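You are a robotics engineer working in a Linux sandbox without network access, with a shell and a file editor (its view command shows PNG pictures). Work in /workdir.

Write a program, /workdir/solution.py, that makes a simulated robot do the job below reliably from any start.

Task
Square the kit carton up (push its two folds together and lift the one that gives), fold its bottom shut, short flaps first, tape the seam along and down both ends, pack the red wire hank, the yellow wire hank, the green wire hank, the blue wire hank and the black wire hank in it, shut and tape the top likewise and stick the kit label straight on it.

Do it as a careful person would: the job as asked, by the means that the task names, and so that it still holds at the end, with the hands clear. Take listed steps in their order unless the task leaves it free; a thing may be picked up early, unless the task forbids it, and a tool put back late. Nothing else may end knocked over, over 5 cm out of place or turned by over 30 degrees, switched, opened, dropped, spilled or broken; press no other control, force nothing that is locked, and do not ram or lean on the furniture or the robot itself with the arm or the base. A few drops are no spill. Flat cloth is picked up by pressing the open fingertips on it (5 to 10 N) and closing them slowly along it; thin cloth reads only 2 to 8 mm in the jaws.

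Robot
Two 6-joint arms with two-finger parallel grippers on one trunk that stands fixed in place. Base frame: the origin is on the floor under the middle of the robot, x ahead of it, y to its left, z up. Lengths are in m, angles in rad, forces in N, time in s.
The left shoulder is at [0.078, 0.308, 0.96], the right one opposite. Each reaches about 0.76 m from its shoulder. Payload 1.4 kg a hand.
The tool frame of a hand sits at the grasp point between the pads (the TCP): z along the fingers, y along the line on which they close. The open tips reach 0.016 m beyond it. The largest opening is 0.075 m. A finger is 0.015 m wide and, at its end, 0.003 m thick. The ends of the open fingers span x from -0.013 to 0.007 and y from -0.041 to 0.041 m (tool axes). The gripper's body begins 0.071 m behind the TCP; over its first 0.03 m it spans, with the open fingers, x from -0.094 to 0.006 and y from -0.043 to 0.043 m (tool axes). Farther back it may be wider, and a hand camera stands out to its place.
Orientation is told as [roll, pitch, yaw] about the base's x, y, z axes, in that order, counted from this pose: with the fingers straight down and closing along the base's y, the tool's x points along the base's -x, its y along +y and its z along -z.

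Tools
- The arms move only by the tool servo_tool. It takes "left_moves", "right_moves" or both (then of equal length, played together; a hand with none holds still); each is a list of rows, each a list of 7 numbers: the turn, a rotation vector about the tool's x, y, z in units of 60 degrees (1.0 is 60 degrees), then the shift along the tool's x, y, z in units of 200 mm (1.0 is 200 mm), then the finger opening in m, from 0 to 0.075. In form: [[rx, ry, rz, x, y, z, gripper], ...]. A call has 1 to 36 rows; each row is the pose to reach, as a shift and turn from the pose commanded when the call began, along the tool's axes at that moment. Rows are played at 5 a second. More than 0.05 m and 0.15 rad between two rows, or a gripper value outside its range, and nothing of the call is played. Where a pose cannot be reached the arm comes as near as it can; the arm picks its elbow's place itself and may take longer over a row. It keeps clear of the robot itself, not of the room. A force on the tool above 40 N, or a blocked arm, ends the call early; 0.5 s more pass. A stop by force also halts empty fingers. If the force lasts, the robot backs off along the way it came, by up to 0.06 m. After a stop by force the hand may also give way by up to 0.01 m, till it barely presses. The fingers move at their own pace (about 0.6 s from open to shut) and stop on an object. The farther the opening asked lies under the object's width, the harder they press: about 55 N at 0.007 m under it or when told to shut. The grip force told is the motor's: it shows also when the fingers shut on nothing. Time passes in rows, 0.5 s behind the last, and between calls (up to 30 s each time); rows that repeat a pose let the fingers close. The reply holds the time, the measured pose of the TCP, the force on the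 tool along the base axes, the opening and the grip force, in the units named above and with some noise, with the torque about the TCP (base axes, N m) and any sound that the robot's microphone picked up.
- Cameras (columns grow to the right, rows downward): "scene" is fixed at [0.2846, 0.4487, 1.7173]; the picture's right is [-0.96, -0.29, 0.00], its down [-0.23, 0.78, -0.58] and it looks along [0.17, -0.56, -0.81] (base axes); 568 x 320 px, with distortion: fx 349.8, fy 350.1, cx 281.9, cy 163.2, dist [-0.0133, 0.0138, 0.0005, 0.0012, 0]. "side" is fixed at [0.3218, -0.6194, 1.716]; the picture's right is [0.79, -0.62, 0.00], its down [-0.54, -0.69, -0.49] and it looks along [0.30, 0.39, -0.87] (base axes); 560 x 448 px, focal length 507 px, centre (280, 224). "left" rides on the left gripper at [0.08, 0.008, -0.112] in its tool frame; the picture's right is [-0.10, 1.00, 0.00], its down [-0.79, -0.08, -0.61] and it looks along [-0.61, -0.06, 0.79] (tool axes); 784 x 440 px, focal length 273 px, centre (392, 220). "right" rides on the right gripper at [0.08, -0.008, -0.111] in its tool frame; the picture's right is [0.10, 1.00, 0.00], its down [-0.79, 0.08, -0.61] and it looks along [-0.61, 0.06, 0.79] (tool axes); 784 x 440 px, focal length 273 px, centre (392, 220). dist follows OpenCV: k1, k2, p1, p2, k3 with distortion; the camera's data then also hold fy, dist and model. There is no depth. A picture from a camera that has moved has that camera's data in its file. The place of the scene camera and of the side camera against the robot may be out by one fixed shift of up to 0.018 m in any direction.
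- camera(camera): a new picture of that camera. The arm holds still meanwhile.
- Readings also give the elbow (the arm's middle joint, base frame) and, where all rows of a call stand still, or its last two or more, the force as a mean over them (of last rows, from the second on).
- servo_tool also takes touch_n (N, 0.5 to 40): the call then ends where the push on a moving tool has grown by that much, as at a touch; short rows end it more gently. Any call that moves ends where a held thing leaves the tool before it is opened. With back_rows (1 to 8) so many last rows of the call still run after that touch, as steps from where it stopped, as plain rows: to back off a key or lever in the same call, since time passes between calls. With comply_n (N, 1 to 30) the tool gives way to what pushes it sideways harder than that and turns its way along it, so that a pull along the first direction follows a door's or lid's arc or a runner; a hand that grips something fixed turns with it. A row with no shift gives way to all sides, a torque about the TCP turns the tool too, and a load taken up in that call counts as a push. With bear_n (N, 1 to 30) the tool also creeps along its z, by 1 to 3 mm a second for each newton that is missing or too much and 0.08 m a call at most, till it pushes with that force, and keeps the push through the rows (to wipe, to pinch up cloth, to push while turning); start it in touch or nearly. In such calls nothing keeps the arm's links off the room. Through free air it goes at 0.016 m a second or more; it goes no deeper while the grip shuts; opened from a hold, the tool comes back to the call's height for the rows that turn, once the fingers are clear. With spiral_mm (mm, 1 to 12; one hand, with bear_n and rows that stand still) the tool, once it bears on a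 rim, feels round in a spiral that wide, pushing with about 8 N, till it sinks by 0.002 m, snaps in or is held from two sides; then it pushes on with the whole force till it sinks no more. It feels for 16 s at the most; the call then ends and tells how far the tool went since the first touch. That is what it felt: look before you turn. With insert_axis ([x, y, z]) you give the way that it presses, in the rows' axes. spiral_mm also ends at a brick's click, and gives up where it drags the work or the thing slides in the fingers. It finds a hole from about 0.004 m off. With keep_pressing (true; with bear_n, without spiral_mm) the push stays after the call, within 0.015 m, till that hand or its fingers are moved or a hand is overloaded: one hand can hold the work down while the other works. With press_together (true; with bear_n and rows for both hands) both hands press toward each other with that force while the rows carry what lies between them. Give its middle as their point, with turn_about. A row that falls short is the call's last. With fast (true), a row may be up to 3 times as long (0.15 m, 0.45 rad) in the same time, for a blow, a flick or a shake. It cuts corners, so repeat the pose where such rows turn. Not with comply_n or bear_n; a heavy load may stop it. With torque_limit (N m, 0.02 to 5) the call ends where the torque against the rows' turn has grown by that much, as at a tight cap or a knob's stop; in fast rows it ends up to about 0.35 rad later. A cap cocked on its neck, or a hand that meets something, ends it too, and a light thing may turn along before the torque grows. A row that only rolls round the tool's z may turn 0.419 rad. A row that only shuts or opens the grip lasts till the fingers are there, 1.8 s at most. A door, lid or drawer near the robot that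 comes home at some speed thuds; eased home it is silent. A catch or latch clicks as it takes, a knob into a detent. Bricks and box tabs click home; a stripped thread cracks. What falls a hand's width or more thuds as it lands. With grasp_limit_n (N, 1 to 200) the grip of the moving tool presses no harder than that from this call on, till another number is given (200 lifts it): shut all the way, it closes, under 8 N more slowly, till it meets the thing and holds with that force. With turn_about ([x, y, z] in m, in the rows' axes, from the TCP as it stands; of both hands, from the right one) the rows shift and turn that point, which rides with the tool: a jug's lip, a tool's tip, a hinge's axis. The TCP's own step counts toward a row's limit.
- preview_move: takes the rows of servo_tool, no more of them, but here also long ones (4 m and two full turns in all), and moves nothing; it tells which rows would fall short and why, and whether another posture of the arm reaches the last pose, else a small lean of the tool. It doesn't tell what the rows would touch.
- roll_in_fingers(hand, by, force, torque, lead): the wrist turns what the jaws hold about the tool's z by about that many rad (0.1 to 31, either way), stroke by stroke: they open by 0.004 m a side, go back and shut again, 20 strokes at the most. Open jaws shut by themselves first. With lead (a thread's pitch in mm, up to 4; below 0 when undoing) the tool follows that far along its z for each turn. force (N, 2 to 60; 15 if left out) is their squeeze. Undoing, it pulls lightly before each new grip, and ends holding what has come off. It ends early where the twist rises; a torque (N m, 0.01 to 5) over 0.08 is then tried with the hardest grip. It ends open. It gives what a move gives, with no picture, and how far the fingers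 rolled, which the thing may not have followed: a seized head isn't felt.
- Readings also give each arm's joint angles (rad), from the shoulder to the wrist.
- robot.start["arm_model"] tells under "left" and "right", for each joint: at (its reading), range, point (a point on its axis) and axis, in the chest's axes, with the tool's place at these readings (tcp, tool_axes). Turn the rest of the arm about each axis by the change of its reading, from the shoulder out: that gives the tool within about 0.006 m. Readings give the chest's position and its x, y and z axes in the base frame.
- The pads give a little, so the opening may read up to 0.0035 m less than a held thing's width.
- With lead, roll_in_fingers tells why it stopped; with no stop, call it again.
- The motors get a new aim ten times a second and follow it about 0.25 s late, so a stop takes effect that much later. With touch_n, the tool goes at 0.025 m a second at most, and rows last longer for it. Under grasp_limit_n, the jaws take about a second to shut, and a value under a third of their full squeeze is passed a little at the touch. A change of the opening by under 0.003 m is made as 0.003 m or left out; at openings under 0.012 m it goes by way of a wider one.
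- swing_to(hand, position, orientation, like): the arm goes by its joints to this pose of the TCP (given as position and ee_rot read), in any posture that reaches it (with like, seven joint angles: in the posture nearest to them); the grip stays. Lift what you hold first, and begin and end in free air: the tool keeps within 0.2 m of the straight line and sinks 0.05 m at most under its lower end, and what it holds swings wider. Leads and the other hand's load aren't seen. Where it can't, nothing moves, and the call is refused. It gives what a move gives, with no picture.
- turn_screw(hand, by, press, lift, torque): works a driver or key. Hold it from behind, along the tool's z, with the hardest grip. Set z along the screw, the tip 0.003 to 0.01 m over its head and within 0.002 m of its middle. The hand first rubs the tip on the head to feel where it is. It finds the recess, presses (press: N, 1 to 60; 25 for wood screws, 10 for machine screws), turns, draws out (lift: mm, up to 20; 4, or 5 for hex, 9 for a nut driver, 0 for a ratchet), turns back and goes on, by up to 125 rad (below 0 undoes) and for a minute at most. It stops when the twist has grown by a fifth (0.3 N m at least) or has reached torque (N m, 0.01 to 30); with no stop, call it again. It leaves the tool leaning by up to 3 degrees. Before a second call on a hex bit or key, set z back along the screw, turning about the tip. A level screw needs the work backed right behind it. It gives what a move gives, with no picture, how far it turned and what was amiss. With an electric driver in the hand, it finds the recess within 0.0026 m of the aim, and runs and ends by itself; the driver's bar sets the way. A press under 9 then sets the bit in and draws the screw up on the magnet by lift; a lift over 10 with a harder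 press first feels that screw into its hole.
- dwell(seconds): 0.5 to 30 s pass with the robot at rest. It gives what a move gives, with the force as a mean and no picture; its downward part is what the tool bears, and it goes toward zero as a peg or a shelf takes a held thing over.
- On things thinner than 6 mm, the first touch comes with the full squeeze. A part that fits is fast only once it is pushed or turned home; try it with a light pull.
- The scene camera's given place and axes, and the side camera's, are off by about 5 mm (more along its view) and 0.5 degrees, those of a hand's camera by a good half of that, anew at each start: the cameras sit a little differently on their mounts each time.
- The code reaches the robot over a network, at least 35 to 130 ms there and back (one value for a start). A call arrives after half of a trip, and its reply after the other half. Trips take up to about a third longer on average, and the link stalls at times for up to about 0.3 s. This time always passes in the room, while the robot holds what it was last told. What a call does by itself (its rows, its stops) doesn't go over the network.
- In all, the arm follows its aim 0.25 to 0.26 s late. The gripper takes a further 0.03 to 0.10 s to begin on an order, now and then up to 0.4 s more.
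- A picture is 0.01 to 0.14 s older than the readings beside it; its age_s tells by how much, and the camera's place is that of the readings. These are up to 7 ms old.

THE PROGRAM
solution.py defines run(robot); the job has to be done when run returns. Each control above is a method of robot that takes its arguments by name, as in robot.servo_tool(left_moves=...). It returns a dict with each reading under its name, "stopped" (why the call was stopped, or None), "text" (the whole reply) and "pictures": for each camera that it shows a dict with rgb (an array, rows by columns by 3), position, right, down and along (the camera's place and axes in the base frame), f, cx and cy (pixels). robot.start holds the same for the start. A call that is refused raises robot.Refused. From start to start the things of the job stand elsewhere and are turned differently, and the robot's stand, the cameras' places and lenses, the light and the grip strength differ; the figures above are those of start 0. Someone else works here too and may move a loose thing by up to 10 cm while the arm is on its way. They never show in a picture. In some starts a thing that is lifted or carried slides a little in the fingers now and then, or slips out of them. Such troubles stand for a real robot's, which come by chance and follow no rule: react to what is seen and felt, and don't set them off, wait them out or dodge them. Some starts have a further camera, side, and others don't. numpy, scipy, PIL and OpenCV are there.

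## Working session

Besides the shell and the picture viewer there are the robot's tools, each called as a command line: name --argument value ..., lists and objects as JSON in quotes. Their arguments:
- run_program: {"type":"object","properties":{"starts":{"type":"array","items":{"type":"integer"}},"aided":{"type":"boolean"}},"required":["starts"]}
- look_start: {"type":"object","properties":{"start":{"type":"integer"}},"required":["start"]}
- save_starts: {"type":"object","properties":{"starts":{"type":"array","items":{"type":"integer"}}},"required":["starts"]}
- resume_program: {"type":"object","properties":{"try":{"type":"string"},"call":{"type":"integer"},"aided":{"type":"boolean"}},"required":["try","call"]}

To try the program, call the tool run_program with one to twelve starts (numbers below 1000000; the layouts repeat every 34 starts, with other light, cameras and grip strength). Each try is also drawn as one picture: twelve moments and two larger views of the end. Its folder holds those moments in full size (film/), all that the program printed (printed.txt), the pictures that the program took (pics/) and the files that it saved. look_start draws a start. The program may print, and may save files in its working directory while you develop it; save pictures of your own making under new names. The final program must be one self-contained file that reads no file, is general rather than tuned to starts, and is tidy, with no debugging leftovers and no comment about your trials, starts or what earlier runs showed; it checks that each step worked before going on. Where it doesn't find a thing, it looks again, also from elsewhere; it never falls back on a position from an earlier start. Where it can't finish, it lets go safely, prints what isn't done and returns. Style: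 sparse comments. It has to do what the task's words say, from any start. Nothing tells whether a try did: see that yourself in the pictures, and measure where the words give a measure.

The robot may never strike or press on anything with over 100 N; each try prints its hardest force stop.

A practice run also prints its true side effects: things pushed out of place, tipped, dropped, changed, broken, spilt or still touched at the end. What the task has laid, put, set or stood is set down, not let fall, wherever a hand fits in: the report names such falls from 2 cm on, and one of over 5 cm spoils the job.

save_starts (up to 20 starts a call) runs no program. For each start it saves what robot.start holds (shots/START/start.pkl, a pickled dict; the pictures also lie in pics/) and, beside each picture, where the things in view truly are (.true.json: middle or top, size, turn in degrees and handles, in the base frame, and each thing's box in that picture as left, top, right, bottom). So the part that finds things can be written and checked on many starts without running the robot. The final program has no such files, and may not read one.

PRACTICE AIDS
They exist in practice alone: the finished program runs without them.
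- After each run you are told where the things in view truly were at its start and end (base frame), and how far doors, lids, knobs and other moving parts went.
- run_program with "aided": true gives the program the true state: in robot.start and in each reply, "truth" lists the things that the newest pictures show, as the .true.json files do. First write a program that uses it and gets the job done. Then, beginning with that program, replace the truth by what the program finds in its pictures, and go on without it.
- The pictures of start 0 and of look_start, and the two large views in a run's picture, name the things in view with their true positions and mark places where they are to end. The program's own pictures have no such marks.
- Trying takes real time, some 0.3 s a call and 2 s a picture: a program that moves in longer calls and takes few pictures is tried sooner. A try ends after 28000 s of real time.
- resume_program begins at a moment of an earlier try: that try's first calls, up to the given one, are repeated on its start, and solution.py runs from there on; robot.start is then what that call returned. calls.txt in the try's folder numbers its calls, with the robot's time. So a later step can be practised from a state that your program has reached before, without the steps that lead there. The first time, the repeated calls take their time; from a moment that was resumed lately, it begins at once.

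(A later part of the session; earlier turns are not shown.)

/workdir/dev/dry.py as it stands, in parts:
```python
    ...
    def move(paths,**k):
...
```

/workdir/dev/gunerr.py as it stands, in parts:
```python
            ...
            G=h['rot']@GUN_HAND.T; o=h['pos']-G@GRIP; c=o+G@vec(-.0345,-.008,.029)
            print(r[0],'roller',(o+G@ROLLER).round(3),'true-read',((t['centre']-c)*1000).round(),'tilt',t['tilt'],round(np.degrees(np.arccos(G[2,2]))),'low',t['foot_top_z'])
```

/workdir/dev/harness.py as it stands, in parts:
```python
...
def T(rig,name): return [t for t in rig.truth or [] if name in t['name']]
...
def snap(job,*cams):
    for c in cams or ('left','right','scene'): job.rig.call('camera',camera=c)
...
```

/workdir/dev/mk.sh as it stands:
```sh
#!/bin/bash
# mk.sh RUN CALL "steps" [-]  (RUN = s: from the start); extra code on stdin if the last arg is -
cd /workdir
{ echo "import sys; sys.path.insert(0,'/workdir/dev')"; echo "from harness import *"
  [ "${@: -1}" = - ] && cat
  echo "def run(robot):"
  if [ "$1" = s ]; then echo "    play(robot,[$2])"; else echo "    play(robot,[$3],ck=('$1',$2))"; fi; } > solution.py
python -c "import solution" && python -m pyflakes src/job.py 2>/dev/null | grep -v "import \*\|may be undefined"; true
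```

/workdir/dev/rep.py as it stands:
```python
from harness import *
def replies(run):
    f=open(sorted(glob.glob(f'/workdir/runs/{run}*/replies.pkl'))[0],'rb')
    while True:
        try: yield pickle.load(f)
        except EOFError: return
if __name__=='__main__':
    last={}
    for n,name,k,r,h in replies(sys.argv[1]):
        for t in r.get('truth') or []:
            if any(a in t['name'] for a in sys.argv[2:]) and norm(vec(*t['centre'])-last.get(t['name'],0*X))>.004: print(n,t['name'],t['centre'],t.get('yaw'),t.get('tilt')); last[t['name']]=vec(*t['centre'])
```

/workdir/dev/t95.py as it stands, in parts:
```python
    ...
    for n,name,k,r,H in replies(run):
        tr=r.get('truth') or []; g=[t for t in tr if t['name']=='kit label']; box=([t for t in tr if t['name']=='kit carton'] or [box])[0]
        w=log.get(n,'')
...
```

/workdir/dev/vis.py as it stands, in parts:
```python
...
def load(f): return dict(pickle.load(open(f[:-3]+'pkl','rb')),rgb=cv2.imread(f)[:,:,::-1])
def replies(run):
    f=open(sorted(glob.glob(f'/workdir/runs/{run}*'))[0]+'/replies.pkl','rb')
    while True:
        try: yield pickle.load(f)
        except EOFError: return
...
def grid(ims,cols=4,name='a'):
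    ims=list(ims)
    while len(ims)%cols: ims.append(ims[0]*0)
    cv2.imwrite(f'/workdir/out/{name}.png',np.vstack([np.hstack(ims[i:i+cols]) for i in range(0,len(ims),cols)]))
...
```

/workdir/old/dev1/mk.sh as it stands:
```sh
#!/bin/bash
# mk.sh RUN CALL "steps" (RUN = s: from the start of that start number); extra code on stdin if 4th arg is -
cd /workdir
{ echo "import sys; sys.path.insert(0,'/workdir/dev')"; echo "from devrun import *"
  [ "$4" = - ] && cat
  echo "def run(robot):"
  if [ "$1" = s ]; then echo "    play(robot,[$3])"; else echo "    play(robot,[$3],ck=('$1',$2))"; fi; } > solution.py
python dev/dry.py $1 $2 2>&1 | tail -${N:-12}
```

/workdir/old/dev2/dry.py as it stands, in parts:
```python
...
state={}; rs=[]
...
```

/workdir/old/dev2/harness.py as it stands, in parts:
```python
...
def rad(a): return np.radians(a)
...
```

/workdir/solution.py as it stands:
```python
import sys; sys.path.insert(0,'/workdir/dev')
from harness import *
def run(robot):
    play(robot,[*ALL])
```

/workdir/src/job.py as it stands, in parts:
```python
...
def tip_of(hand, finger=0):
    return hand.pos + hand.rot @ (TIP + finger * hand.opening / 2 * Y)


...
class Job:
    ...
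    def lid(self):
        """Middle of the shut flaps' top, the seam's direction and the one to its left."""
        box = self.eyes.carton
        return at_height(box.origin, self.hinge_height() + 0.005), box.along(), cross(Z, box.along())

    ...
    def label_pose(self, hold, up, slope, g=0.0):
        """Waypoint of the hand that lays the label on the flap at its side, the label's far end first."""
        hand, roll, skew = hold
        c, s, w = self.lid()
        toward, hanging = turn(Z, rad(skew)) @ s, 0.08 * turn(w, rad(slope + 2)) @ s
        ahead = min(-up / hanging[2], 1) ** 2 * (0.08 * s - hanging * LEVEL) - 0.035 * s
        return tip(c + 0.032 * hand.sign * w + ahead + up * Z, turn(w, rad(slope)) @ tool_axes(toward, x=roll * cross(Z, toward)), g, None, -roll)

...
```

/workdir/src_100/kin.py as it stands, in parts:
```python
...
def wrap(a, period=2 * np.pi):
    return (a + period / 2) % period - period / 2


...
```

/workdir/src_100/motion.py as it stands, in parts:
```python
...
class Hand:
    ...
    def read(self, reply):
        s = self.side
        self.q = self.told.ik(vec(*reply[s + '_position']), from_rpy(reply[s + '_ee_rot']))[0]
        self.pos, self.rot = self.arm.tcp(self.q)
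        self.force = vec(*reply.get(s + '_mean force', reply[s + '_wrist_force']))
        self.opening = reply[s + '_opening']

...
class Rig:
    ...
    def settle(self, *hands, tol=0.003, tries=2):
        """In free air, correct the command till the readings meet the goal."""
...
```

```bash
cd /workdir; sed -n 93,200p runs/103_start100/log.txt | grep -v " cam " | cut -c1-230; grep "^Carton" runs/103_start100/log.txt | awk 'NR%5==0' | cut -c1-100
```

```text
== square_up
#70 t110.1 fly:116  R[0.395 -0.379 0.857] F[8. -4. -1.] o0.0 e[-1 0 -1][0 0 -1]
Carton lying [ 0.408 -0.384] [-88.   3.   0.  -0.   0.   0.] 186 [0.01 0.03]
#75 t112.0 land:352  R[0.395 -0.376 0.777] F[-1. -2. 4.] o0.0 e[-1 3 -1][0 0 0]
#76 t114.0 land:355  R[0.408 -0.381 0.766] F[-2. -0. 12.] o0.0 e[12 -1 10][0 -3 0]  | C[0.421, -0.314, 0.742] yaw-88.0 tilt0
#77 t119.0 slide_flat:345  R[0.404 -0.224 0.766] F[-6. -13. 18.] o0.0 e[17 -49 7][-10 -4 -9]  | C[0.433, -0.173, 0.742] yaw-101.0 tilt0
#78 t120.3 slide_flat:346  R[0.394 -0.182 0.787] F[-0. -0. -6.] o0.0 e[7 -6 -1][-2 -1 -1]  | C[0.424, -0.153, 0.742] yaw-110.0 tilt0
#79 t122.7 slide_flat:347  R[0.284 -0.277 0.988] F[-2. 1. -6.] o0.0 e[-2 -3 3][-1 -1 0]
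Carton lying [ 0.397 -0.22 ] [-110.    2.    0.    0.    0.    0.] 181 [0.01 0.  ]
#84 t126.0 fly:116  L[0.401 -0.125 0.857] F[8. -10. -2.] o0.0 e[-3 -3 -1][0 0 -1] R[0.367 -0.313 0.859] F[-1. 2. 4.] o0.0 e[-2 -4 1][-1 0 -1]  | RW=2
Carton lying [ 0.397 -0.22 ] [-109.    3.   -0.    0.    0.    0.] 168 [0.01 0.02]
#89 t128.1 land:352  L[0.398 -0.122 0.773] F[1. -1. 3.] o0.0 e[-6 0 -5][0 0 -1] R[0.362 -0.313 0.776] F[0. 1. 5.] o0.0 e[-6 -4 -2][-1 1 -1]
#90 t130.1 land:355  L[0.402 -0.129 0.766] F[-2. 2. 9.] o0.0 e[-2 -7 10][-1 -1 -1] R[0.372 -0.317 0.766] F[-7. -0. 19.] o0.0 e[3 -8 10][-2 -2 -2]
#91 t131.6 slide_flat:345  L[0.399 -0.128 0.773] F[-5. 6. 2.] o0.0 e[34 -32 14][-4 -2 0] R[0.376 -0.318 0.767] F[0. 0. 4.] o0.0 e[-40 -39 9][-3 -1 -7] STOP stopped in row 5 (right hand): the force on the tool passed its limit at 4
#92 t132.8 slide_flat:346  L[0.399 -0.129 0.798] F[-1. 1. -6.] o0.0 e[0 -1 -5][1 1 0] R[0.376 -0.318 0.796] F[1. -0. -7.] o0.0 e[0 -1 -1][0 0 0]
#93 t135.0 slide_flat:347  L[0.31 -0.023 0.96 ] F[7. -6. 3.] o0.0 e[6 -5 -1][1 1 0] R[0.287 -0.275 0.983] F[-1. -2. -4.] o0.0 e[0 0 -2][1 0 0]
#94 t135.8 slide_flat:347 swing_to L[0.304 -0.016 0.953] F[7. -6. 1.] o0.0 e[0 3 -9][2 2 0]
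#95 t136.5 slide_flat:347 swing_to R[0.285 -0.274 0.983] F[-3. -2. -2.] o0.0 e[-2 0 -2][1 0 0]
Carton lying [ 0.402 -0.227] [-108.    2.    0.   -0.    0.    0.] 214 [0. 0.]
#100 t139.4 fly:116  L[0.406 -0.131 0.853] F[-8. 9. 0.] o0.0 e[-2 -3 -5][0 1 0] R[0.374 -0.315 0.858] F[-0. 1. 4.] o0.0 e[-2 1 0][0 0 1]
Carton lying [ 0.403 -0.226] [-107.    2.   -0.   -0.    0.    0.] 162 [0.01 0.05]
#105 t141.3 land:352  L[0.405 -0.13 0.773] F[-1. -0. 3.] o0.0 e[-4 -1 -5][0 0 0] R[0.371 -0.315 0.776] F[1. 1. 5.] o0.0 e[-5 0 -2][0 1 0]
#106 t143.2 land:355  L[0.41 -0.138 0.767] F[-2. -1. 8.] o0.0 e[2 -9 11][-2 -1 0] R[0.382 -0.32 0.765] F[-7. 0. 18.] o0.0 e[6 -4 9][-1 -2 -1]
#107 t145.4 slide_flat:345  L[0.387 -0.114 0.771] F[-6. 6. 1.] o0.0 e[20 -21 13][-4 -3 1] R[0.384 -0.319 0.766] F[-1. 1. 9.] o0.0 e[-27 -42 7][-7 3 -7] STOP stopped in row 8 (right hand): the force on the tool passed its limit at 
#108 t146.5 slide_flat:346  L[0.389 -0.117 0.798] F[-1. 1. -4.] o0.0 e[2 -3 -3][1 0 0] R[0.383 -0.318 0.792] F[0. 0. -7.] o0.0 e[-1 0 -4][0 0 0]
#109 t148.7 slide_flat:347  L[0.307 -0.021 0.964] F[6. -6. 3.] o0.0 e[3 -3 3][1 0 0] R[0.287 -0.278 0.984] F[1. -2. -4.] o0.0 e[0 -3 -1][1 -1 0]
#110 t149.5 slide_flat:347 swing_to L[0.305 -0.017 0.957] F[6. -6. 3.] o0.0 e[0 1 -4][1 1 0]
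#111 t150.2 slide_flat:347 swing_to R[0.284 -0.273 0.982] F[-4. -3. -4.] o0.0 e[-2 1 -2][1 0 1]
Carton lying [ 0.408 -0.233] [-105.    2.    0.    0.    0.    0.] 214 [0. 0.]
#116 t153.2 fly:116  L[0.41 -0.135 0.854] F[-8. 10. 0.] o0.0 e[-3 0 -5][1 1 0] R[0.386 -0.32 0.857] F[0. 0. 4.] o0.0 e[2 1 -2][0 0 1]
Carton lying [ 0.408 -0.235] [-105.    2.   -0.    0.    0.   -0.] 157 [0.01 0.05]
#121 t155.1 land:352  L[0.412 -0.136 0.772] F[1. -3. 4.] o0.0 e[0 -1 -6][0 0 0] R[0.382 -0.32 0.777] F[1. 0. 4.] o0.0 e[-2 2 -2][0 0 1]
#122 t157.0 land:355  L[0.415 -0.141 0.766] F[-1. -1. 8.] o0.0 e[3 -6 9][-1 -1 0] R[0.392 -0.326 0.766] F[-4. 0. 15.] o0.0 e[8 -4 10][-1 -2 0]
#123 t159.6 slide_flat:345  L[0.382 -0.105 0.768] F[8. -8. 0.] o0.0 e[13 -14 10][-3 -3 0] R[0.393 -0.318 0.763] F[-17. -8. 28.] o0.0 e[-13 -43 4][-10 2 -7]
#124 t161.2 slide_flat:346  L[0.368 -0.093 0.789] F[-1. 2. -6.] o0.0 e[-1 -1 0][0 0 0] R[0.406 -0.279 0.788] F[-1. -0. -7.] o0.0 e[0 -4 -1][-1 0 0]
#125 t163.3 slide_flat:347  L[0.302 -0.017 0.959] F[6. -6. 2.] o0.0 e[-2 1 -2][0 0 -1] R[0.29 -0.275 0.987] F[-1. -1. -4.] o0.0 e[3 -1 2][-1 -1 0]
Carton lying [ 0.411 -0.235] [-104.    1.    0.    0.    0.    0.] 197 [0.   0.02]
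#130 t166.6 fly:116  L[0.41 -0.135 0.851] F[-9. 9. 1.] o0.0 e[-4 0 -7][0 1 0] R[0.386 -0.326 0.856] F[-0. 2. 4.] o0.0 e[-2 -3 -2][-1 0 0]
Carton lying [ 0.412 -0.237] [-104.    2.   -0.    0.    0.    0.] 160 [0.01 0.06]
#135 t168.5 land:352  L[0.411 -0.134 0.772] F[-1. -1. 3.] o0.0 e[-3 1 -6][0 0 0] R[0.384 -0.326 0.778] F[-1. 1. 4.] o0.0 e[-4 -3 0][-1 0 0]
#136 t170.5 land:355  L[0.416 -0.141 0.765] F[-5. 3. 8.] o0.0 e[1 -5 9][-1 -1 0] R[0.393 -0.33 0.766] F[-4. -0. 14.] o0.0 e[5 -7 10][-2 -2 -1]  | C[0.434, -0.171, 0.742] yaw-102.0 tilt0
#137 t173.0 slide_flat:345  L[0.381 -0.103 0.766] F[8. -8. 1.] o0.0 e[11 -13 8][-3 -2 0] R[0.394 -0.324 0.764] F[-16. -9. 27.] o0.0 e[-8 -49 5][-11 1 -8]  | C[0.434, -0.171, 0.744] yaw-102.0 tilt1
#138 t174.6 slide_flat:346  L[0.37 -0.092 0.789] F[2. -1. -5.] o0.0 e[0 -1 0][0 0 0] R[0.406 -0.278 0.79 ] F[0. -0. -5.] o0.0 e[4 -3 2][-1 0 0]  | C[0.431, -0.167, 0.742] yaw-104.0 tilt0
#139 t176.7 slide_flat:347  L[0.304 -0.02 0.962] F[6. -6. 2.] o0.0 e[0 -2 1][0 0 -1] R[0.289 -0.274 0.987] F[1. -2. -3.] o0.0 e[2 0 2][-1 -1 1]
Carton lying [ 0.412 -0.236] [-104.    1.    0.    0.    0.    0.] 203 [0.   0.01]
#144 t179.8 fly:116  L[0.411 -0.136 0.852] F[-9. 9. -0.] o0.0 e[-4 1 -6][0 1 0] R[0.386 -0.326 0.857] F[-0. 1. 4.] o0.0 e[-2 -1 -1][-1 0 0]
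Carton lying [ 0.413 -0.237] [-103.    2.   -0.    0.    0.    0.] 177 [0.01 0.03]
#149 t181.7 land:352  L[0.411 -0.135 0.773] F[1. -2. 2.] o0.0 e[-4 2 -5][0 1 0] R[0.385 -0.326 0.774] F[-1. 1. 5.] o0.0 e[-4 -2 -4][-1 1 0]
#150 t183.7 land:355  L[0.415 -0.142 0.765] F[-5. 5. 8.] o0.0 e[0 -6 9][-2 0 -1] R[0.397 -0.331 0.766] F[-5. 0. 16.] o0.0 e[8 -7 9][-2 -3 -1]  | C[0.435, -0.173, 0.742] yaw-101.0 tilt0
#151 t186.2 slide_flat:345  L[0.38 -0.104 0.765] F[8. -8. 1.] o0.0 e[9 -13 7][-3 -2 0] R[0.398 -0.324 0.764] F[-12. -11. 22.] o0.0 e[-4 -49 6][-10 0 -8]
#152 t187.8 slide_flat:346  L[0.369 -0.093 0.789] F[2. -0. -6.] o0.0 e[-1 -2 1][0 1 0] R[0.403 -0.277 0.789] F[-0. 0. -6.] o0.0 e[2 -3 1][-1 0 0]  | C[0.431, -0.167, 0.742] yaw-103.0 tilt0
#153 t190.0 slide_flat:347  L[0.303 -0.018 0.965] F[5. -4. 3.] o0.0 e[-1 0 4][-1 0 -1] R[0.293 -0.277 0.987] F[0. -2. -4.] o0.0 e[6 -3 3][-1 -1 0]
Carton lying [ 0.411 -0.235] [-103.    1.    0.    0.    0.    0.] 200 [0.   0.01]
#158 t193.1 fly:116  L[0.416 -0.134 0.851] F[-9. 10. 0.] o0.0 e[2 2 -7][0 1 0] R[0.386 -0.329 0.859] F[0. 1. 4.] o0.0 e[-2 -5 1][-1 0 0]
Carton lying [ 0.412 -0.236] [-103.    2.   -0.    0.    0.    0.] 191 [0.01 0.02]
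#163 t195.0 land:352  L[0.413 -0.132 0.771] F[-1. -1. 3.] o0.0 e[-1 4 -7][0 1 0] R[0.384 -0.329 0.777] F[0. -0. 4.] o0.0 e[-4 -5 -1][-1 0 0]
Carton lying [ 0.402 -0.227] [-108.    2.    0.   -0.    0.    0.] 214 [0. 0.]
Carton lying [ 0.412 -0.237] [-104.    2.   -0.    0.    0.    0.] 160 [0.01 0.06]
Carton lying [ 0.411 -0.235] [-104.    1.    0.    0.    0.    0.] 200 [0.   0.01]
Carton lying [ 0.413 -0.238] [-103.    2.   -0.    0.    0.    0.] 188 [0.01 0.02]
Carton lying [ 0.409 -0.232] [-104.    1.    0.    0.    0.    0.] 193 [0.   0.02]
Carton lying [ 0.41  -0.235] [-104.    2.   -0.    0.    0.    0.] 185 [0.01 0.03]
Carton lying [ 0.41  -0.233] [-104.    1.    0.    0.    0.    0.] 219 [0. 0.]
Carton lying [ 0.414 -0.238] [-102.    2.   -0.    0.    0.    0.] 172 [0.01 0.03]
Carton lying [ 0.41  -0.234] [-103.    1.    0.    0.    0.    0.] 174 [0.01 0.01]
Carton lying [ 0.413 -0.237] [-101.    2.   -0.    0.    0.    0.] 164 [0.01 0.03]
```

View /workdir/runs/103_start100/film.png

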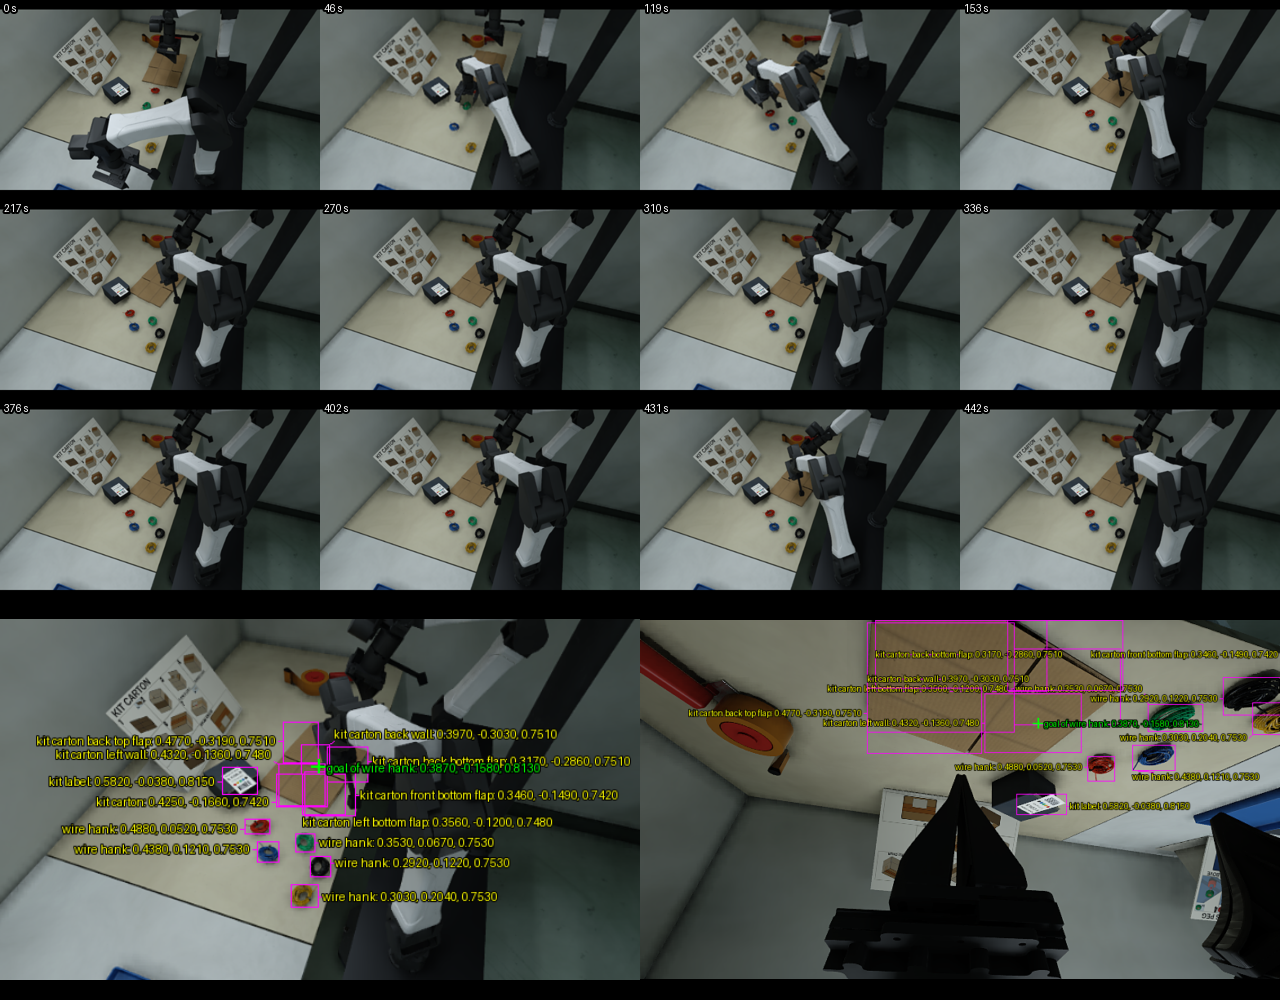

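```bash
cd /workdir; ls runs | tail -16; ls runs/102_*/ | head -80 | tr '\n' ' '; grep -v "cam " runs/102_*/log.txt | head -60 | cut -c1-200; cat runs/102_*/solution.py 2>/dev/null | head -70; cat dev/t94.py
```

```text
102_start3525
102_start3593
102_start3695
102_start3797
103_start100
103_start101
103_start102
103_start103
103_start104
103_start105
103_start106
103_start107
103_start108
103_start91
103_start94
103_start99
runs/102_start3423/: c002_left.jpg c002_left.pkl c003_right.jpg c003_right.pkl c005_left.jpg c005_left.pkl c006_right.jpg c006_right.pkl c008_left.jpg c008_left.pkl c009_right.jpg c009_right.pkl c011_left.jpg c011_left.pkl c012_right.jpg c012_right.pkl c014_left.jpg c014_left.pkl c015_right.jpg c015_right.pkl c017_scene.jpg c017_scene.pkl c018_side.jpg c018_side.pkl c020_left.jpg c020_left.pkl c021_right.jpg c021_right.pkl c022_scene.jpg c022_scene.pkl c023_side.jpg c023_side.pkl c029_left.jpg c029_left.pkl c030_right.jpg c030_right.pkl c031_scene.jpg c031_scene.pkl c032_side.jpg c032_side.pkl c044_left.jpg c044_left.pkl c046_left.jpg c046_left.pkl c048_left.jpg c048_left.pkl c050_left.jpg c050_left.pkl calls.txt ck18.pkl ck50.pkl film film.png log.txt pics printed.txt replies.pkl solution.py  runs/102_start3491/: c002_left.jpg c002_left.pkl c003_right.jpg c003_right.pkl c005_left.jpg c005_left.pkl c006_right.jpg c006_right.pkl c008_left.jpg c008_left.pkl c009_right.jpg c009_right.pkl c011_left.jpg c011_left.pkl c012_right.jpg c012_right.pkl c014_left.jpg c014_left.pkl c015_right.jpg runs/102_start3423/log.txt:== survey
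runs/102_start3423/log.txt:#1 t3.7 survey:151  L[0.402 0.058 1.007] F[-12. 6. -7.] o0.0 e[-3 -3 0][0 0 0] R[0.423 -0.16 0.941] F[-12. -2. -4.] o0.0 e[0 1 0][0 0 0]  | LW=2 C[0.42, -0.23, 0.742] yaw-88
runs/102_start3423/log.txt:#4 t6.6 survey:151  L[0.347 0.202 0.957] F[10. 1. 1.] o0.0 e[-9 -1 1][0 3 0] R[0.317 -0.188 0.93 ] F[8. 2. 2.] o0.0 e[0 -1 0][0 0 0]
runs/102_start3423/log.txt:#7 t11.9 survey:151  L[0.358 0.106 1.01 ] F[6. -5. 3.] o0.0 e[0 0 -1][0 0 0] R[0.333 -0.254 1.038] F[6. -3. 1.] o0.0 e[0 1 -2][0 1 0]
runs/102_start3423/log.txt:#10 t17.7 survey:151  L[0.486 0.143 0.939] F[-13. 2. -4.] o0.0 e[1 0 1][0 0 0] R[0.345 -0.111 0.949] F[-10. -1. -1.] o0.0 e[1 1 1][0 0 0]
runs/102_start3423/log.txt:#13 t23.0 survey:151  L[0.349 0.154 0.988] F[6. -6. 2.] o0.0 e[-4 5 -3][2 2 0] R[0.473 -0.19 1.047] F[8. 4. 4.] o0.0 e[0 -1 2][0 0 0]
runs/102_start3423/log.txt:#16 t28.9 survey:153  L[0.301 0.299 0.999] F[1. -1. -4.] o0.0 e[1 -1 -1][0 0 0] R[0.301 -0.299 1. ] F[-6. 1. -4.] o0.0 e[1 1 0][0 -1 0]  | RW=2
runs/102_start3423/log.txt:survey 0.798
runs/102_start3423/log.txt:Carton lying [ 0.419 -0.3  ] [-87.   1.   0.  -0.   0.   0.] 930 [0. 0.]
runs/102_start3423/log.txt:Gun  [ 0.497 -0.604] [356.] 151 [0.   0.03]
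runs/102_start3423/log.txt:Label  [0.565 0.075] [-5.] 173 [0.09 0.04]
runs/102_start3423/log.txt:CHECKPOINT 18
runs/102_start3423/log.txt:== plan
runs/102_start3423/log.txt:plan [ 0.44 -0.25  0.74] [ 0.4  -0.13  0.74] [ 0.41 -0.1   0.74] [ 0.47 -0.13  0.74]
runs/102_start3423/log.txt:CHECKPOINT 18
runs/102_start3423/log.txt:== lab
runs/102_start3423/log.txt:VAR (0, 0, 0)
runs/102_start3423/log.txt:#19 t42.9 fly:116  L[0.422 0.176 1.042] F[4. -0. -0.] o0.0 e[3 -2 5][-1 -1 0] R[0.305 -0.314 0.993] F[4. 1. 4.] o0.0 e[0 0 -1][0 0 0]
runs/102_start3423/log.txt:Label  [0.564 0.073] [-6.] 56 [0.07 0.03]
runs/102_start3423/log.txt:right (-1, 0) 15.0
runs/102_start3423/log.txt:#24 t45.8 fly:116  L[0.378 0.334 1.037] F[5. 0. 4.] o0.0 e[1 -4 1][-1 0 0]
runs/102_start3423/log.txt:#25 t50.2 fly:116  R[0.484 0.082 0.94 ] F[-6. -9. 2.] o0.026 e[-2 5 -7][-1 1 1]
runs/102_start3423/log.txt:#26 t51.8 take_label:984  R[0.482 0.079 0.871] F[-0. 0. 4.] o0.026 e[-4 1 -6][-1 0 0]
runs/102_start3423/log.txt:#27 t52.8 take_label:985  R[0.484 0.077 0.872] F[-0. -1. -6.] o0.026 e[-2 -1 -5][0 0 0]
runs/102_start3423/log.txt:#28 t53.8 take_label:985  R[0.485 0.079 0.877] F[0. -0. -6.] o0.026 e[-1 1 0][0 0 0]
runs/102_start3423/log.txt:Label  [0.565 0.072] [-7.] 45 [0.15 0.07]
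runs/102_start3423/log.txt:label moved [ 0.    -0.001 -0.025]
runs/102_start3423/log.txt:#33 t56.2 take_label:994  R[0.485 0.079 0.824] F[-6. -9. 5.] o0.026 e[-1 1 -3][0 0 0]
runs/102_start3423/log.txt:#34 t57.4 take_label:995  R[0.485 0.078 0.826] F[0. 1. -5.] o0.026 e[-1 0 -1][0 0 0]
runs/102_start3423/log.txt:#35 t59.0 take_label:996  R[0.515 0.075 0.816] F[-8. -9. 5.] o0.026 e[0 0 -3][0 0 0]
runs/102_start3423/log.txt:#36 t60.6 take_label:997  R[0.516 0.076 0.823] F[-7. -7. 6.] o0.0003 e[1 1 4][0 -1 0]
runs/102_start3423/log.txt:#37 t64.5 take_label:998  R[0.514 0.074 0.927] F[5. 4. -5.] o0.0003 e[-1 -1 -2][0 0 0]
runs/102_start3423/log.txt:#38 t67.8 lab:10  R[0.39 -0.305 0.866] F[6. 3. -3.] o0.0003 e[-3 0 -3][0 0 0]
runs/102_start3423/log.txt:#39 t72.7 lab:11  L[0.433 -0.073 0.801] F[2. -4. 4.] o0.075 e[-6 -3 -8][1 1 -1]
runs/102_start3423/log.txt:#40 t74.3 lab:12  R[0.388 -0.305 0.827] F[-0. 1. 6.] o0.0003 e[-4 0 -2][0 1 0]
runs/102_start3423/log.txt:#41 t75.3 lab:12  R[0.397 -0.304 0.833] F[-5. 1. 4.] o0.0003 e[4 1 4][0 -1 0]
runs/102_start3423/log.txt:#42 t76.3 lab:12  R[0.392 -0.305 0.828] F[1. 0. 4.] o0.0003 e[0 0 -1][0 0 0]
runs/102_start3423/log.txt:#43 t79.7 lab:13  R[0.38 -0.304 0.78 ] F[-2. 0. 8.] o0.0003 e[6 1 4][0 -1 0]  | C[0.424, -0.228, 0.743] yaw-88.0 tilt1
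runs/102_start3423/log.txt:#45 t82.6 lab:14  R[0.396 -0.303 0.778] F[-6. 1. 1.] o0.0161 e[6 2 3][0 -1 0]  | C[0.427, -0.226, 0.742] yaw-88.0 tilt0
runs/102_start3423/log.txt:#47 t84.1 lab:19  R[0.378 -0.304 0.792] F[7. 0. -4.] o0.0161 e[-2 1 -3][0 0 0]
runs/102_start3423/log.txt:#49 t86.8 lab:19  R[0.372 -0.304 0.854] F[1. -0. -6.] o0.0161 e[2 1 -1][0 0 0]
runs/102_start3491/log.txt:== survey
runs/102_start3491/log.txt:#1 t3.4 survey:151  L[0.408 0.055 1.008] F[-11. 5. -6.] o0.0 e[4 -6 1][-1 -1 0] R[0.424 -0.161 0.941] F[-12. -4. -4.] o0.0 e[1 1 1][0 0 0]  | LW=2 C[0.42, -0.23, 0.742] yaw-
runs/102_start3491/log.txt:#4 t6.2 survey:151  L[0.357 0.203 0.953] F[10. 1. 1.] o0.0 e[1 0 -3][0 0 0] R[0.316 -0.189 0.928] F[7. 2. 2.] o0.0 e[-1 -1 -2][0 0 0]
runs/102_start3491/log.txt:#7 t11.4 survey:151  L[0.36 0.106 1.011] F[6. -5. 4.] o0.0 e[1 0 1][0 0 0] R[0.333 -0.255 1.037] F[6. -3. 1.] o0.0 e[0 0 -3][0 1 0]
runs/102_start3491/log.txt:#10 t17.3 survey:151  L[0.486 0.142 0.939] F[-13. 2. -4.] o0.0 e[0 -1 1][0 0 0] R[0.346 -0.111 0.949] F[-9. -1. -1.] o0.0 e[1 1 1][0 0 0]
runs/102_start3491/log.txt:#13 t22.5 survey:151  L[0.348 0.155 0.988] F[6. -6. 3.] o0.0 e[-5 6 -2][2 2 0] R[0.474 -0.188 1.047] F[7. 3. 3.] o0.0 e[1 1 1][0 0 0]
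runs/102_start3491/log.txt:#16 t28.3 survey:153  L[0.302 0.299 0.999] F[2. -1. -4.] o0.0 e[2 -1 -1][0 0 0] R[0.302 -0.3 1. ] F[-7. 2. -4.] o0.0 e[2 0 0][0 0 0]  | RW=2
runs/102_start3491/log.txt:survey 0.813
runs/102_start3491/log.txt:Carton lying [ 0.416 -0.302] [-88.   1.   0.  -0.   0.   0.] 928 [0.01 0.  ]
runs/102_start3491/log.txt:Gun  [ 0.493 -0.608] [-5.] 131 [0.   0.06]
runs/102_start3491/log.txt:Label  [0.562 0.071] [-5.] 118 [0.12 0.05]
runs/102_start3491/log.txt:CHECKPOINT 18
runs/102_start3491/log.txt:== plan
runs/102_start3491/log.txt:plan [ 0.45 -0.26  0.74] [ 0.4  -0.13  0.74] [ 0.41 -0.1   0.74] [ 0.47 -0.13  0.74]
runs/102_start3491/log.txt:CHECKPOINT 18
runs/102_start3491/log.txt:== lab
runs/102_start3491/log.txt:VAR (0.014, 0, 0)
runs/102_start3491/log.txt:#19 t41.1 fly:116  L[0.42 0.171 1.043] F[6. -1. 2.] o0.0 e[3 -4 7][-1 -1 0] R[0.302 -0.315 0.993] F[5. 1. 4.] o0.0 e[0 -1 -1][0 0 0]
runs/102_start3491/log.txt:Label  [0.562 0.071] [-5.] 40 [0.05 0.02]
import sys; sys.path.insert(0,'/workdir/dev')
from harness import *
VAR=[(0,0,0),(.007,0,0),(.014,0,0),(0,.007,0),(-.007,0,0),(.007,.007,0),(0,0,1),(.007,0,1),(.014,0,1),(0,.007,1),(-.007,0,1),(.007,.007,1)]
def lab(job):
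    k=(int(os.getcwd().split('start')[-1].split('/')[0])//34-100)%12; back,high,new=VAR[k]; print('VAR',VAR[k])
    rig,L=job.rig,job.left; c=at_height(job.eyes.carton.origin,TABLE+.009)+.03*Y; s=X; w=Y
    job.lid=lambda:(c,s,w); job.see_label(); job.take_label(); hold=job.hold; hand=hold[0]
    def pose(up,slope,g=0.,fwd=0.):
        p,*r=job.label_pose(hold,up,slope,g); k=np.clip((.05-up)/.034,0,1); return (p+k*(high*Z-back*s)+fwd*s,*r)
    rig.travel({hand:[pose(.11,40)]})
    p=c+.2*w+.02*s+.06*Z; rig.travel({L:[(p+.1*Z,facing(-w,25),OPEN),(p,facing(-w,25),OPEN)]})
    rig.move({hand:[pose(up,40) for up in (.11,.07)]},step=.015); rig.settle(hand)
    rig.move({hand:[pose(up,slope) for up,slope in ((.05,40),(.04,40),(.028,42),(.016,44))]},step=.006); snap(job,'left')
    rig.move({hand:[pose(up,slope,.016) for up,slope in ((.016,44),(.014,60),(.009,80))]},step=.003); snap(job,'left')
    if new:
        rig.move({hand:[pose(.005,95,.016,.006),pose(.005,105,.016,.014)]},step=.003); snap(job,'left')
        rig.move({hand:[(hand.p+.02*Z+.01*s,None,None)]},step=.004); snap(job,'left'); rig.move({hand:[(hand.p+.06*Z,None,None)]},step=.008)
    else:
        rig.move({hand:[(hand.p+.02*Z-.01*s,None,None)]},step=.008); snap(job,'left'); rig.move({hand:[(hand.p+.06*Z-.01*s,None,None)]},step=.008)
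    snap(job,'left')
def run(robot):
    play(robot,['survey','plan',lab])
import sys; sys.path.insert(0,'/workdir/dev')
from harness import *
VAR=[(0,0,0),(.007,0,0),(.014,0,0),(0,.007,0),(-.007,0,0),(.007,.007,0),(0,0,1),(.007,0,1),(.014,0,1),(0,.007,1),(-.007,0,1),(.007,.007,1)]
def lab(job):
    k=(int(os.getcwd().split('start')[-1].split('/')[0])//34-100)%12; back,high,new=VAR[k]; print('VAR',VAR[k])
    rig,L=job.rig,job.left; c=at_height(job.eyes.carton.origin,TABLE+.009)+.03*Y; s=X; w=Y
    job.lid=lambda:(c,s,w); job.see_label(); job.take_label(); hold=job.hold; hand=hold[0]
    def pose(up,slope,g=0.,fwd=0.):
        p,*r=job.label_pose(hold,up,slope,g); k=np.clip((.05-up)/.034,0,1); return (p+k*(high*Z-back*s)+fwd*s,*r)
    rig.travel({hand:[pose(.11,40)]})
    p=c+.2*w+.02*s+.06*Z; rig.travel({L:[(p+.1*Z,facing(-w,25),OPEN),(p,facing(-w,25),OPEN)]})
    rig.move({hand:[pose(up,40) for up in (.11,.07)]},step=.015); rig.settle(hand)
    rig.move({hand:[pose(up,slope) for up,slope in ((.05,40),(.04,40),(.028,42),(.016,44))]},step=.006); snap(job,'left')
    rig.move({hand:[pose(up,slope,.016) for up,slope in ((.016,44),(.014,60),(.009,80))]},step=.003); snap(job,'left')
    if new:
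        rig.move({hand:[pose(.005,95,.016,.006),pose(.005,105,.016,.014)]},step=.003); snap(job,'left')
        rig.move({hand:[(hand.p+.02*Z+.01*s,None,None)]},step=.004); snap(job,'left'); rig.move({hand:[(hand.p+.06*Z,None,None)]},step=.008)
    else:
        rig.move({hand:[(hand.p+.02*Z-.01*s,None,None)]},step=.008); snap(job,'left'); rig.move({hand:[(hand.p+.06*Z-.01*s,None,None)]},step=.008)
    snap(job,'left')
def run(robot):
    play(robot,['survey','plan',lab])
import sys; sys.path.insert(0,'/workdir/dev')
from harness import *
VAR=[(0,0,0),(.007,0,0),(.014,0,0),(0,.007,0),(-.007,0,0),(.007,.007,0),(0,0,1),(.007,0,1),(.014,0,1),(0,.007,1),(-.007,0,1),(.007,.007,1)]
def lab(job):
    k=(int(os.getcwd().split('start')[-1].split('/')[0])//34-100)%12; back,high,new=VAR[k]; print('VAR',VAR[k])
    rig,L=job.rig,job.left; c=at_height(job.eyes.carton.origin,TABLE+.009)+.03*Y; s=X; w=Y
    job.lid=lambda:(c,s,w); job.see_label(); job.take_label(); hold=job.hold; hand=hold[0]
    def pose(up,slope,g=0.,fwd=0.):
        p,*r=job.label_pose(hold,up,slope,g); k=np.clip((.05-up)/.034,0,1); return (p+k*(high*Z-back*s)+fwd*s,*r)
    rig.travel({hand:[pose(.11,40)]})
    p=c+.2*w+.02*s+.06*Z; rig.travel({L:[(p+.1*Z,facing(-w,25),OPEN),(p,facing(-w,25),OPEN)]})
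    rig.move({hand:[pose(up,40) for up in (.11,.07)]},step=.015); rig.settle(hand)
    rig.move({hand:[pose(up,slope) for up,slope in ((.05,40),(.04,40),(.028,42),(.016,44))]},step=.006); snap(job,'left')
    rig.move({hand:[pose(up,slope,.016) for up,slope in ((.016,44),(.014,60),(.009,80))]},step=.003); snap(job,'left')
    if new:
        rig.move({hand:[pose(.005,95,.016,.006),pose(.005,105,.016,.014)]},step=.003); snap(job,'left')
        rig.move({hand:[(hand.p+.02*Z+.01*s,None,None)]},step=.004); snap(job,'left'); rig.move({hand:[(hand.p+.06*Z,None,None)]},step=.008)
    else:
        rig.move({hand:[(hand.p+.02*Z-.01*s,None,None)]},step=.008); snap(job,'left'); rig.move({hand:[(hand.p+.06*Z-.01*s,None,None)]},step=.008)
    snap(job,'left')
def run(robot):
    play(robot,['survey','plan',lab])
import sys; sys.path.insert(0,'/workdir/dev')
from harness import *
VAR=[(0,0,0),(.007,0,0),(.014,0,0),(0,.007,0),(-.007,0,0),(.007,.007,0),(0,0,1),(.007,0,1),(.014,0,1),(0,.007,1),(-.007,0,1),(.007,.007,1)]
def lab(job):
from vis import *
from job import *
import re,io,contextlib
for run in sorted(sum((glob.glob(f'/workdir/runs/{r}*') for r in sys.argv[1:]),[])):
    run=run.split('/')[-1]; J=at_call(run,1); old=np.array([J.opening_place,J.bench,J.berth,J.spot])[:,:2]
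    with contextlib.redirect_stdout(io.StringIO()): J.plan()
    new=np.array([J.opening_place,J.bench,J.berth,J.spot])[:,:2]
    if np.abs(new-old).max()>.005: print(run,int(run[-2:])%34,[(n,a.round(2).tolist(),b.round(2).tolist()) for n,a,b in zip('open bench berth spot'.split(),old,new) if norm(a-b)>.005])
```

```bash
cd /workdir/dev; cat > t96.py <<'E'
from vis import *
import sys
ims=[]
for a in sys.argv[1:]:
    run,ns=a.split(':')
    for n in ns.split(','):
        f=glob.glob(f'/workdir/runs/{run}/c{int(n):03d}_*.jpg')[0]
        d=pickle.load(open(f[:-3]+'pkl','rb')); im=cv2.imread(f)
        r=[x for x in replies(run) if x[0]==int(n)][0]
        lab=[t for t in r[3].get('truth',[]) if t['name']=='kit label']
        p=vec(*lab[0]['centre']) if lab else r[4]['right']['pos']
        p[2]=min(p[2],lab[0]['foot_top_z'][0]+.015) if lab else p[2]
        v=p-vec(*d['position']); z=v@vec(*d['along']); u0,v0=d['cx']+d['f']*(v@vec(*d['right']))/z,d['cy']+d['f']*(v@vec(*d['down']))/z
        k=500/(.14*d['f']/z); M=np.array([[k,0,250-k*u0],[0,k,190-k*v0]]); im=cv2.warpAffine(im,M,(500,340),flags=cv2.INTER_CUBIC)
        im=(255*(im/255)**.6).astype('uint8')
        cv2.putText(im,f"{run[-4:]}:{n} "+(f"t{lab[0]['tilt']} {lab[0]['foot_top_z']}" if lab else ''),(3,14),0,.5,(0,255,255),1); ims.append(im)
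grid(ims,3)
E
ls ../runs/102_start3525 | grep left.jpg | tail -4; python t96.py 102_start3423:44,46,48 102_start3525:43,45,47 2>&1 | tail -3
```

```text
c044_left.jpg
c046_left.jpg
c048_left.jpg
c050_left.jpg
    f=glob.glob(f'/workdir/runs/{run}/c{int(n):03d}_*.jpg')[0]
      ~~~~~~~~~~~~~~~~~~~~~~~~~~~~~~~~~~~~~~~~~~~~~~~~~~~~~^^^
IndexError: list index out of range
```

```bash
cd /workdir/dev; python t96.py 102_start3423:44,46,48 102_start3525:44,46,48 2>&1 | tail -3
```

```text
(no output)
```

View /workdir/out/a.png

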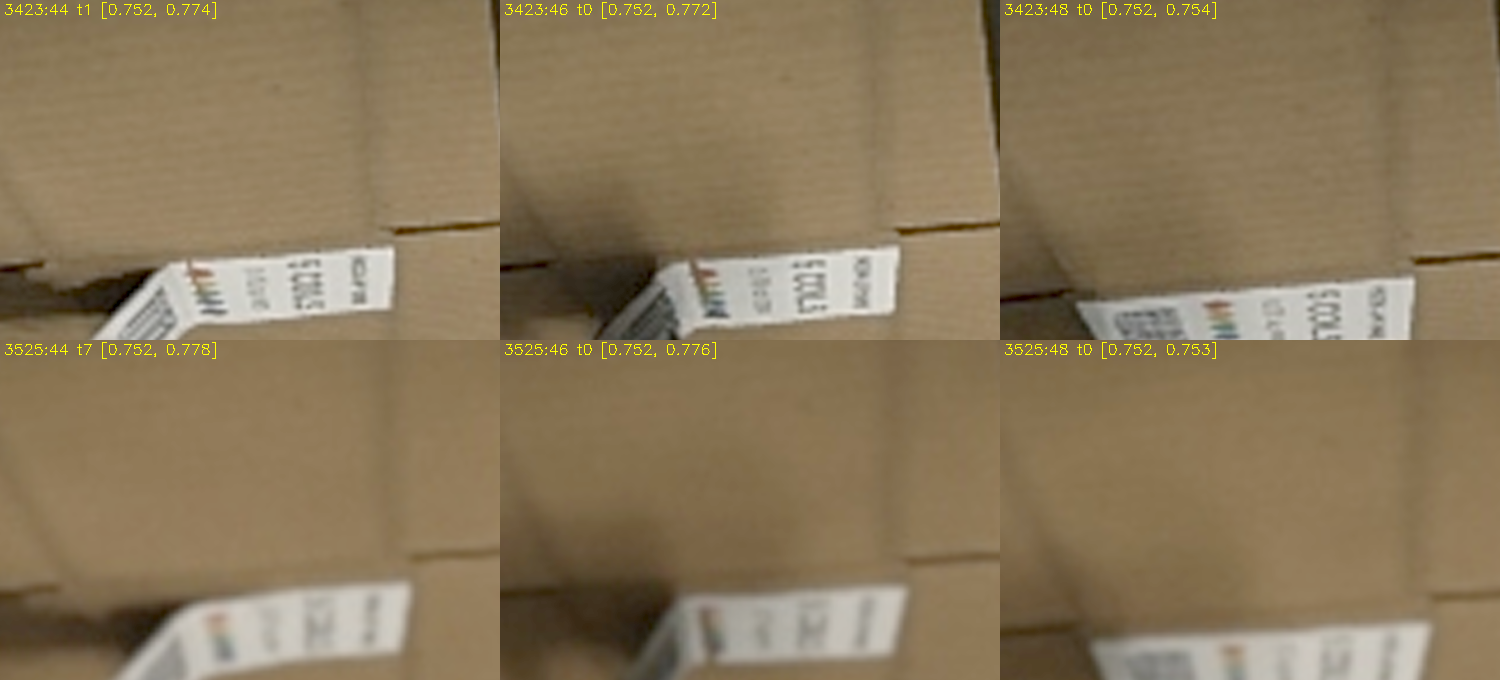

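```bash
cd /workdir; grep -n "def at_call" -A14 dev/vis.py; cat > dev/lab105.py <<'E'
from rep import replies
def setup(job):
    rig=job.rig
    for n,name,k,r,H in replies('103_start105'):
        if n==513:
            for h in rig.hands: vars(h).update(H[h.side])
    rig.n=513; job.eyes.carton.state[:3]=.471,-.159,job.eyes.carton.state[2]+wrap(rad(7)-job.eyes.carton.state[2],np.pi); job.hold=(job.right,-1,-15)
def tell(job,tag=''):
    c,s,w=job.lid(); A=np.column_stack([s,w,Z]); h=job.hold[0]
    for t in T(job.rig,'kit label'): print('LAB',tag,((vec(*t['centre'])-c)@A*1000).round(),t['tilt'],t['yaw'],t['foot_top_z'],'finger',((tip_of(h,-job.hold[1])-c)@A*1000).round(),round(np.degrees(np.arcsin(-h.rot[2,2]))))
def lay(job,steps,step=.004):
    for st in steps: job.rig.move({job.hold[0]:[job.label_pose(job.hold,*st)]},step=step); tell(job,st)
def back(job,steps):
    h=job.hold[0]; p=h.p; s=job.lid()[1]
    for up,b in steps: job.rig.go(h,p+up*Z-b*s,step=.008); tell(job,(up,b))
E
(cat dev/lab105.py; cat <<'E'
def lab(job):
    rig,hold=job.rig,job.hold; hand=hold[0]
    rig.move({hand: [job.label_pose(hold, up, 40) for up in (0.11, 0.07)]}, step=0.015); rig.settle(hand)
    rig.move({hand: [job.label_pose(hold, up, slope) for up, slope in ((0.05, 40), (0.04, 40), (0.028, 42), (0.014, 44))]}, step=0.006); tell(job)
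    lay(job,[(.014,44,.016),(.013,52,.016),(.012,60,.016),(.011,66,.016),(.01,73,.016),(.008,80,.016)],.003)
    snap(job,'scene','side','right')
    back(job,[(0,.006),(0,.012),(0,.02),(0,.03),(.02,.03),(.08,.03)])
E
) | dev/mk.sh 103_start105 484 "setup,lab" -
```

```text
38:def at_call(run,n):
39-    """job restored from the last checkpoint before call n, and the view of picture n"""
40-    import harness,types
41-    d=sorted(glob.glob(f'/workdir/runs/{run}*'))[0]
42-    job=harness.Job(Rig(types.SimpleNamespace(start=pickle.load(open('/workdir/shots/0/start.pkl','rb')))))
43-    cks=sorted(int(os.path.basename(f)[2:-4]) for f in glob.glob(d+'/ck*.pkl')); harness.restore(job,(run,max([k for k in cks if k<=n] or cks[:1])))
44-    return job
45-def view_of(job,run,n):
46-    d=sorted(glob.glob(f'/workdir/runs/{run}*'))[0]; f=glob.glob(d+f'/c{n:03d}_*.jpg')[0]; c=f.split('_')[-1][:-4]; p=load(f)
47-    r=[r for r in replies(run) if r[0]==n][0]; V=job.eyes.view(c,p,BACKLASH*np.sign(r[4][c]['slack']) if c in SIDES else 0); V.rgb=p['rgb']; V.truth=r[3].get('truth'); V.tag=f'{n} {c}'; return V
48-def maskpic(V):
49-    im=np.zeros((*V.bright.shape,3),'u1')
50-    for k,c in dict(bare=(200,200,200),card=(60,120,190),white=(255,255,255),slate=(120,80,60),black=(70,0,70),red=(0,0,255),yellow=(0,220,220),green=(0,200,0),blue=(255,80,0)).items(): im[V.masks[k]]=c
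51-    return im
```

resume_program --try "103_start105" --call 513 --aided true

```text
start 105: the program ran to its end; ended at 805 s after 18 calls; force stops 0; side effects: none; picture: runs/104_start105/film.png
truly, at the start (base frame, m): kit carton middle [0.485, -0.277, 0.742], turned -57.0 degrees; wire hank middle [0.402, -0.073, 0.753], turned -22.0 degrees; kit carton inside top [0.452, -0.298, 0.813], turned -57.0 degrees; wire hank middle [0.43, 0.107, 0.753], turned -36.0 degrees; wire hank middle [0.642, 0.151, 0.753], turned 54.0 degrees; wire hank middle [0.525, 0.229, 0.753], turned 86.0 degrees; wire hank middle [0.505, 0.007, 0.753], turned 0.0 degrees; kit label middle [0.631, -0.012, 0.815], turned -65.0 degrees; kit carton left bottom flap middle [0.404, -0.294, 0.748], turned to 0.0 degrees (shut 90.0, open 0.0); kit carton front bottom flap middle [0.417, -0.321, 0.742], turned to 0.0 degrees (shut 90.0, open 0.0); kit carton left wall middle [0.469, -0.252, 0.748], turned to 2.0 degrees (shut 90.0, open 0.0); kit carton left top flap middle [0.533, -0.209, 0.748], turned to 0.0 degrees (shut 90.0, open 0.0); kit carton front top flap middle [0.553, -0.232, 0.742], turned to 0.0 degrees (shut 90.0, open 0.0); kit carton back bottom flap middle [0.494, -0.438, 0.751], turned to 0.0 degrees (shut 90.0, open 0.0); kit carton back wall middle [0.562, -0.394, 0.751], turned to 178.0 degrees (shut 90.0, open 0.0); label feeder middle [0.666, 0.003, 0.777], turned -65.0 degrees
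truly, at the end (base frame, m): kit carton middle [0.465, -0.084, 0.787], turned 6.0 degrees; wire hank middle [0.44, -0.127, 0.76], turned 21.0 degrees; kit carton inside top [0.473, -0.156, 0.748], turned 6.0 degrees; wire hank middle [0.444, -0.201, 0.76], turned 100.0 degrees; wire hank middle [0.481, -0.112, 0.766], turned 32.0 degrees; wire hank middle [0.503, -0.186, 0.76], turned 156.0 degrees; wire hank middle [0.475, -0.155, 0.763], turned -64.0 degrees; kit label middle [0.473, -0.194, 0.835], turned -87.0 degrees; kit carton left top flap middle [0.405, -0.165, 0.828], turned to 91.9 degrees (shut 90.0, open 0.0); kit carton back top flap middle [0.471, -0.192, 0.833], turned to 90.2 degrees (shut 90.0, open 0.0); kit carton front top flap middle [0.469, -0.12, 0.833], turned to 89.9 degrees (shut 90.0, open 0.0); kit carton left wall middle [0.369, -0.167, 0.787], turned to 92.4 degrees (shut 90.0, open 0.0); kit carton back wall middle [0.475, -0.228, 0.787], turned to 87.6 degrees (shut 90.0, open 0.0); kit carton right top flap middle [0.536, -0.147, 0.829], turned to 90.7 degrees (shut 90.0, open 0.0); kit carton left bottom flap middle [0.405, -0.165, 0.745], turned to 89.7 degrees (shut 90.0, open 0.0); kit carton back bottom flap middle [0.471, -0.192, 0.742], turned to 90.0 degrees (shut 90.0, open 0.0)
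truly, parts that move: kit carton left bottom flap turns from 90 (shut) to 0 (open) degrees: 0 at the start, 0 to 155 on the way, 89.7 at the end; kit carton front bottom flap turns from 90 (shut) to 0 (open) degrees: 0 at the start, -1.5 to 90.5 on the way, 90 at the end; kit carton left wall turns from 90 (shut) to 0 (open) degrees: 2 at the start, 2 to 135 on the way, 92.4 at the end; kit carton left top flap turns from 90 (shut) to 0 (open) degrees: 0 at the start, 0 to 154.4 on the way, 91.9 at the end; kit carton front top flap turns from 90 (shut) to 0 (open) degrees: 0 at the start, -2.8 to 90.4 on the way, 89.9 at the end; kit carton back bottom flap turns from 90 (shut) to 0 (open) degrees: 0 at the start, -23.1 to 90.5 on the way, 90 at the end; kit carton back wall turns from 90 (shut) to 0 (open) degrees: 178 at the start, 45 to 178 on the way, 87.6 at the end; kit carton back top flap turns from 90 (shut) to 0 (open) degrees: 0 at the start, -3.8 to 90.4 on the way, 90.2 at the end
```

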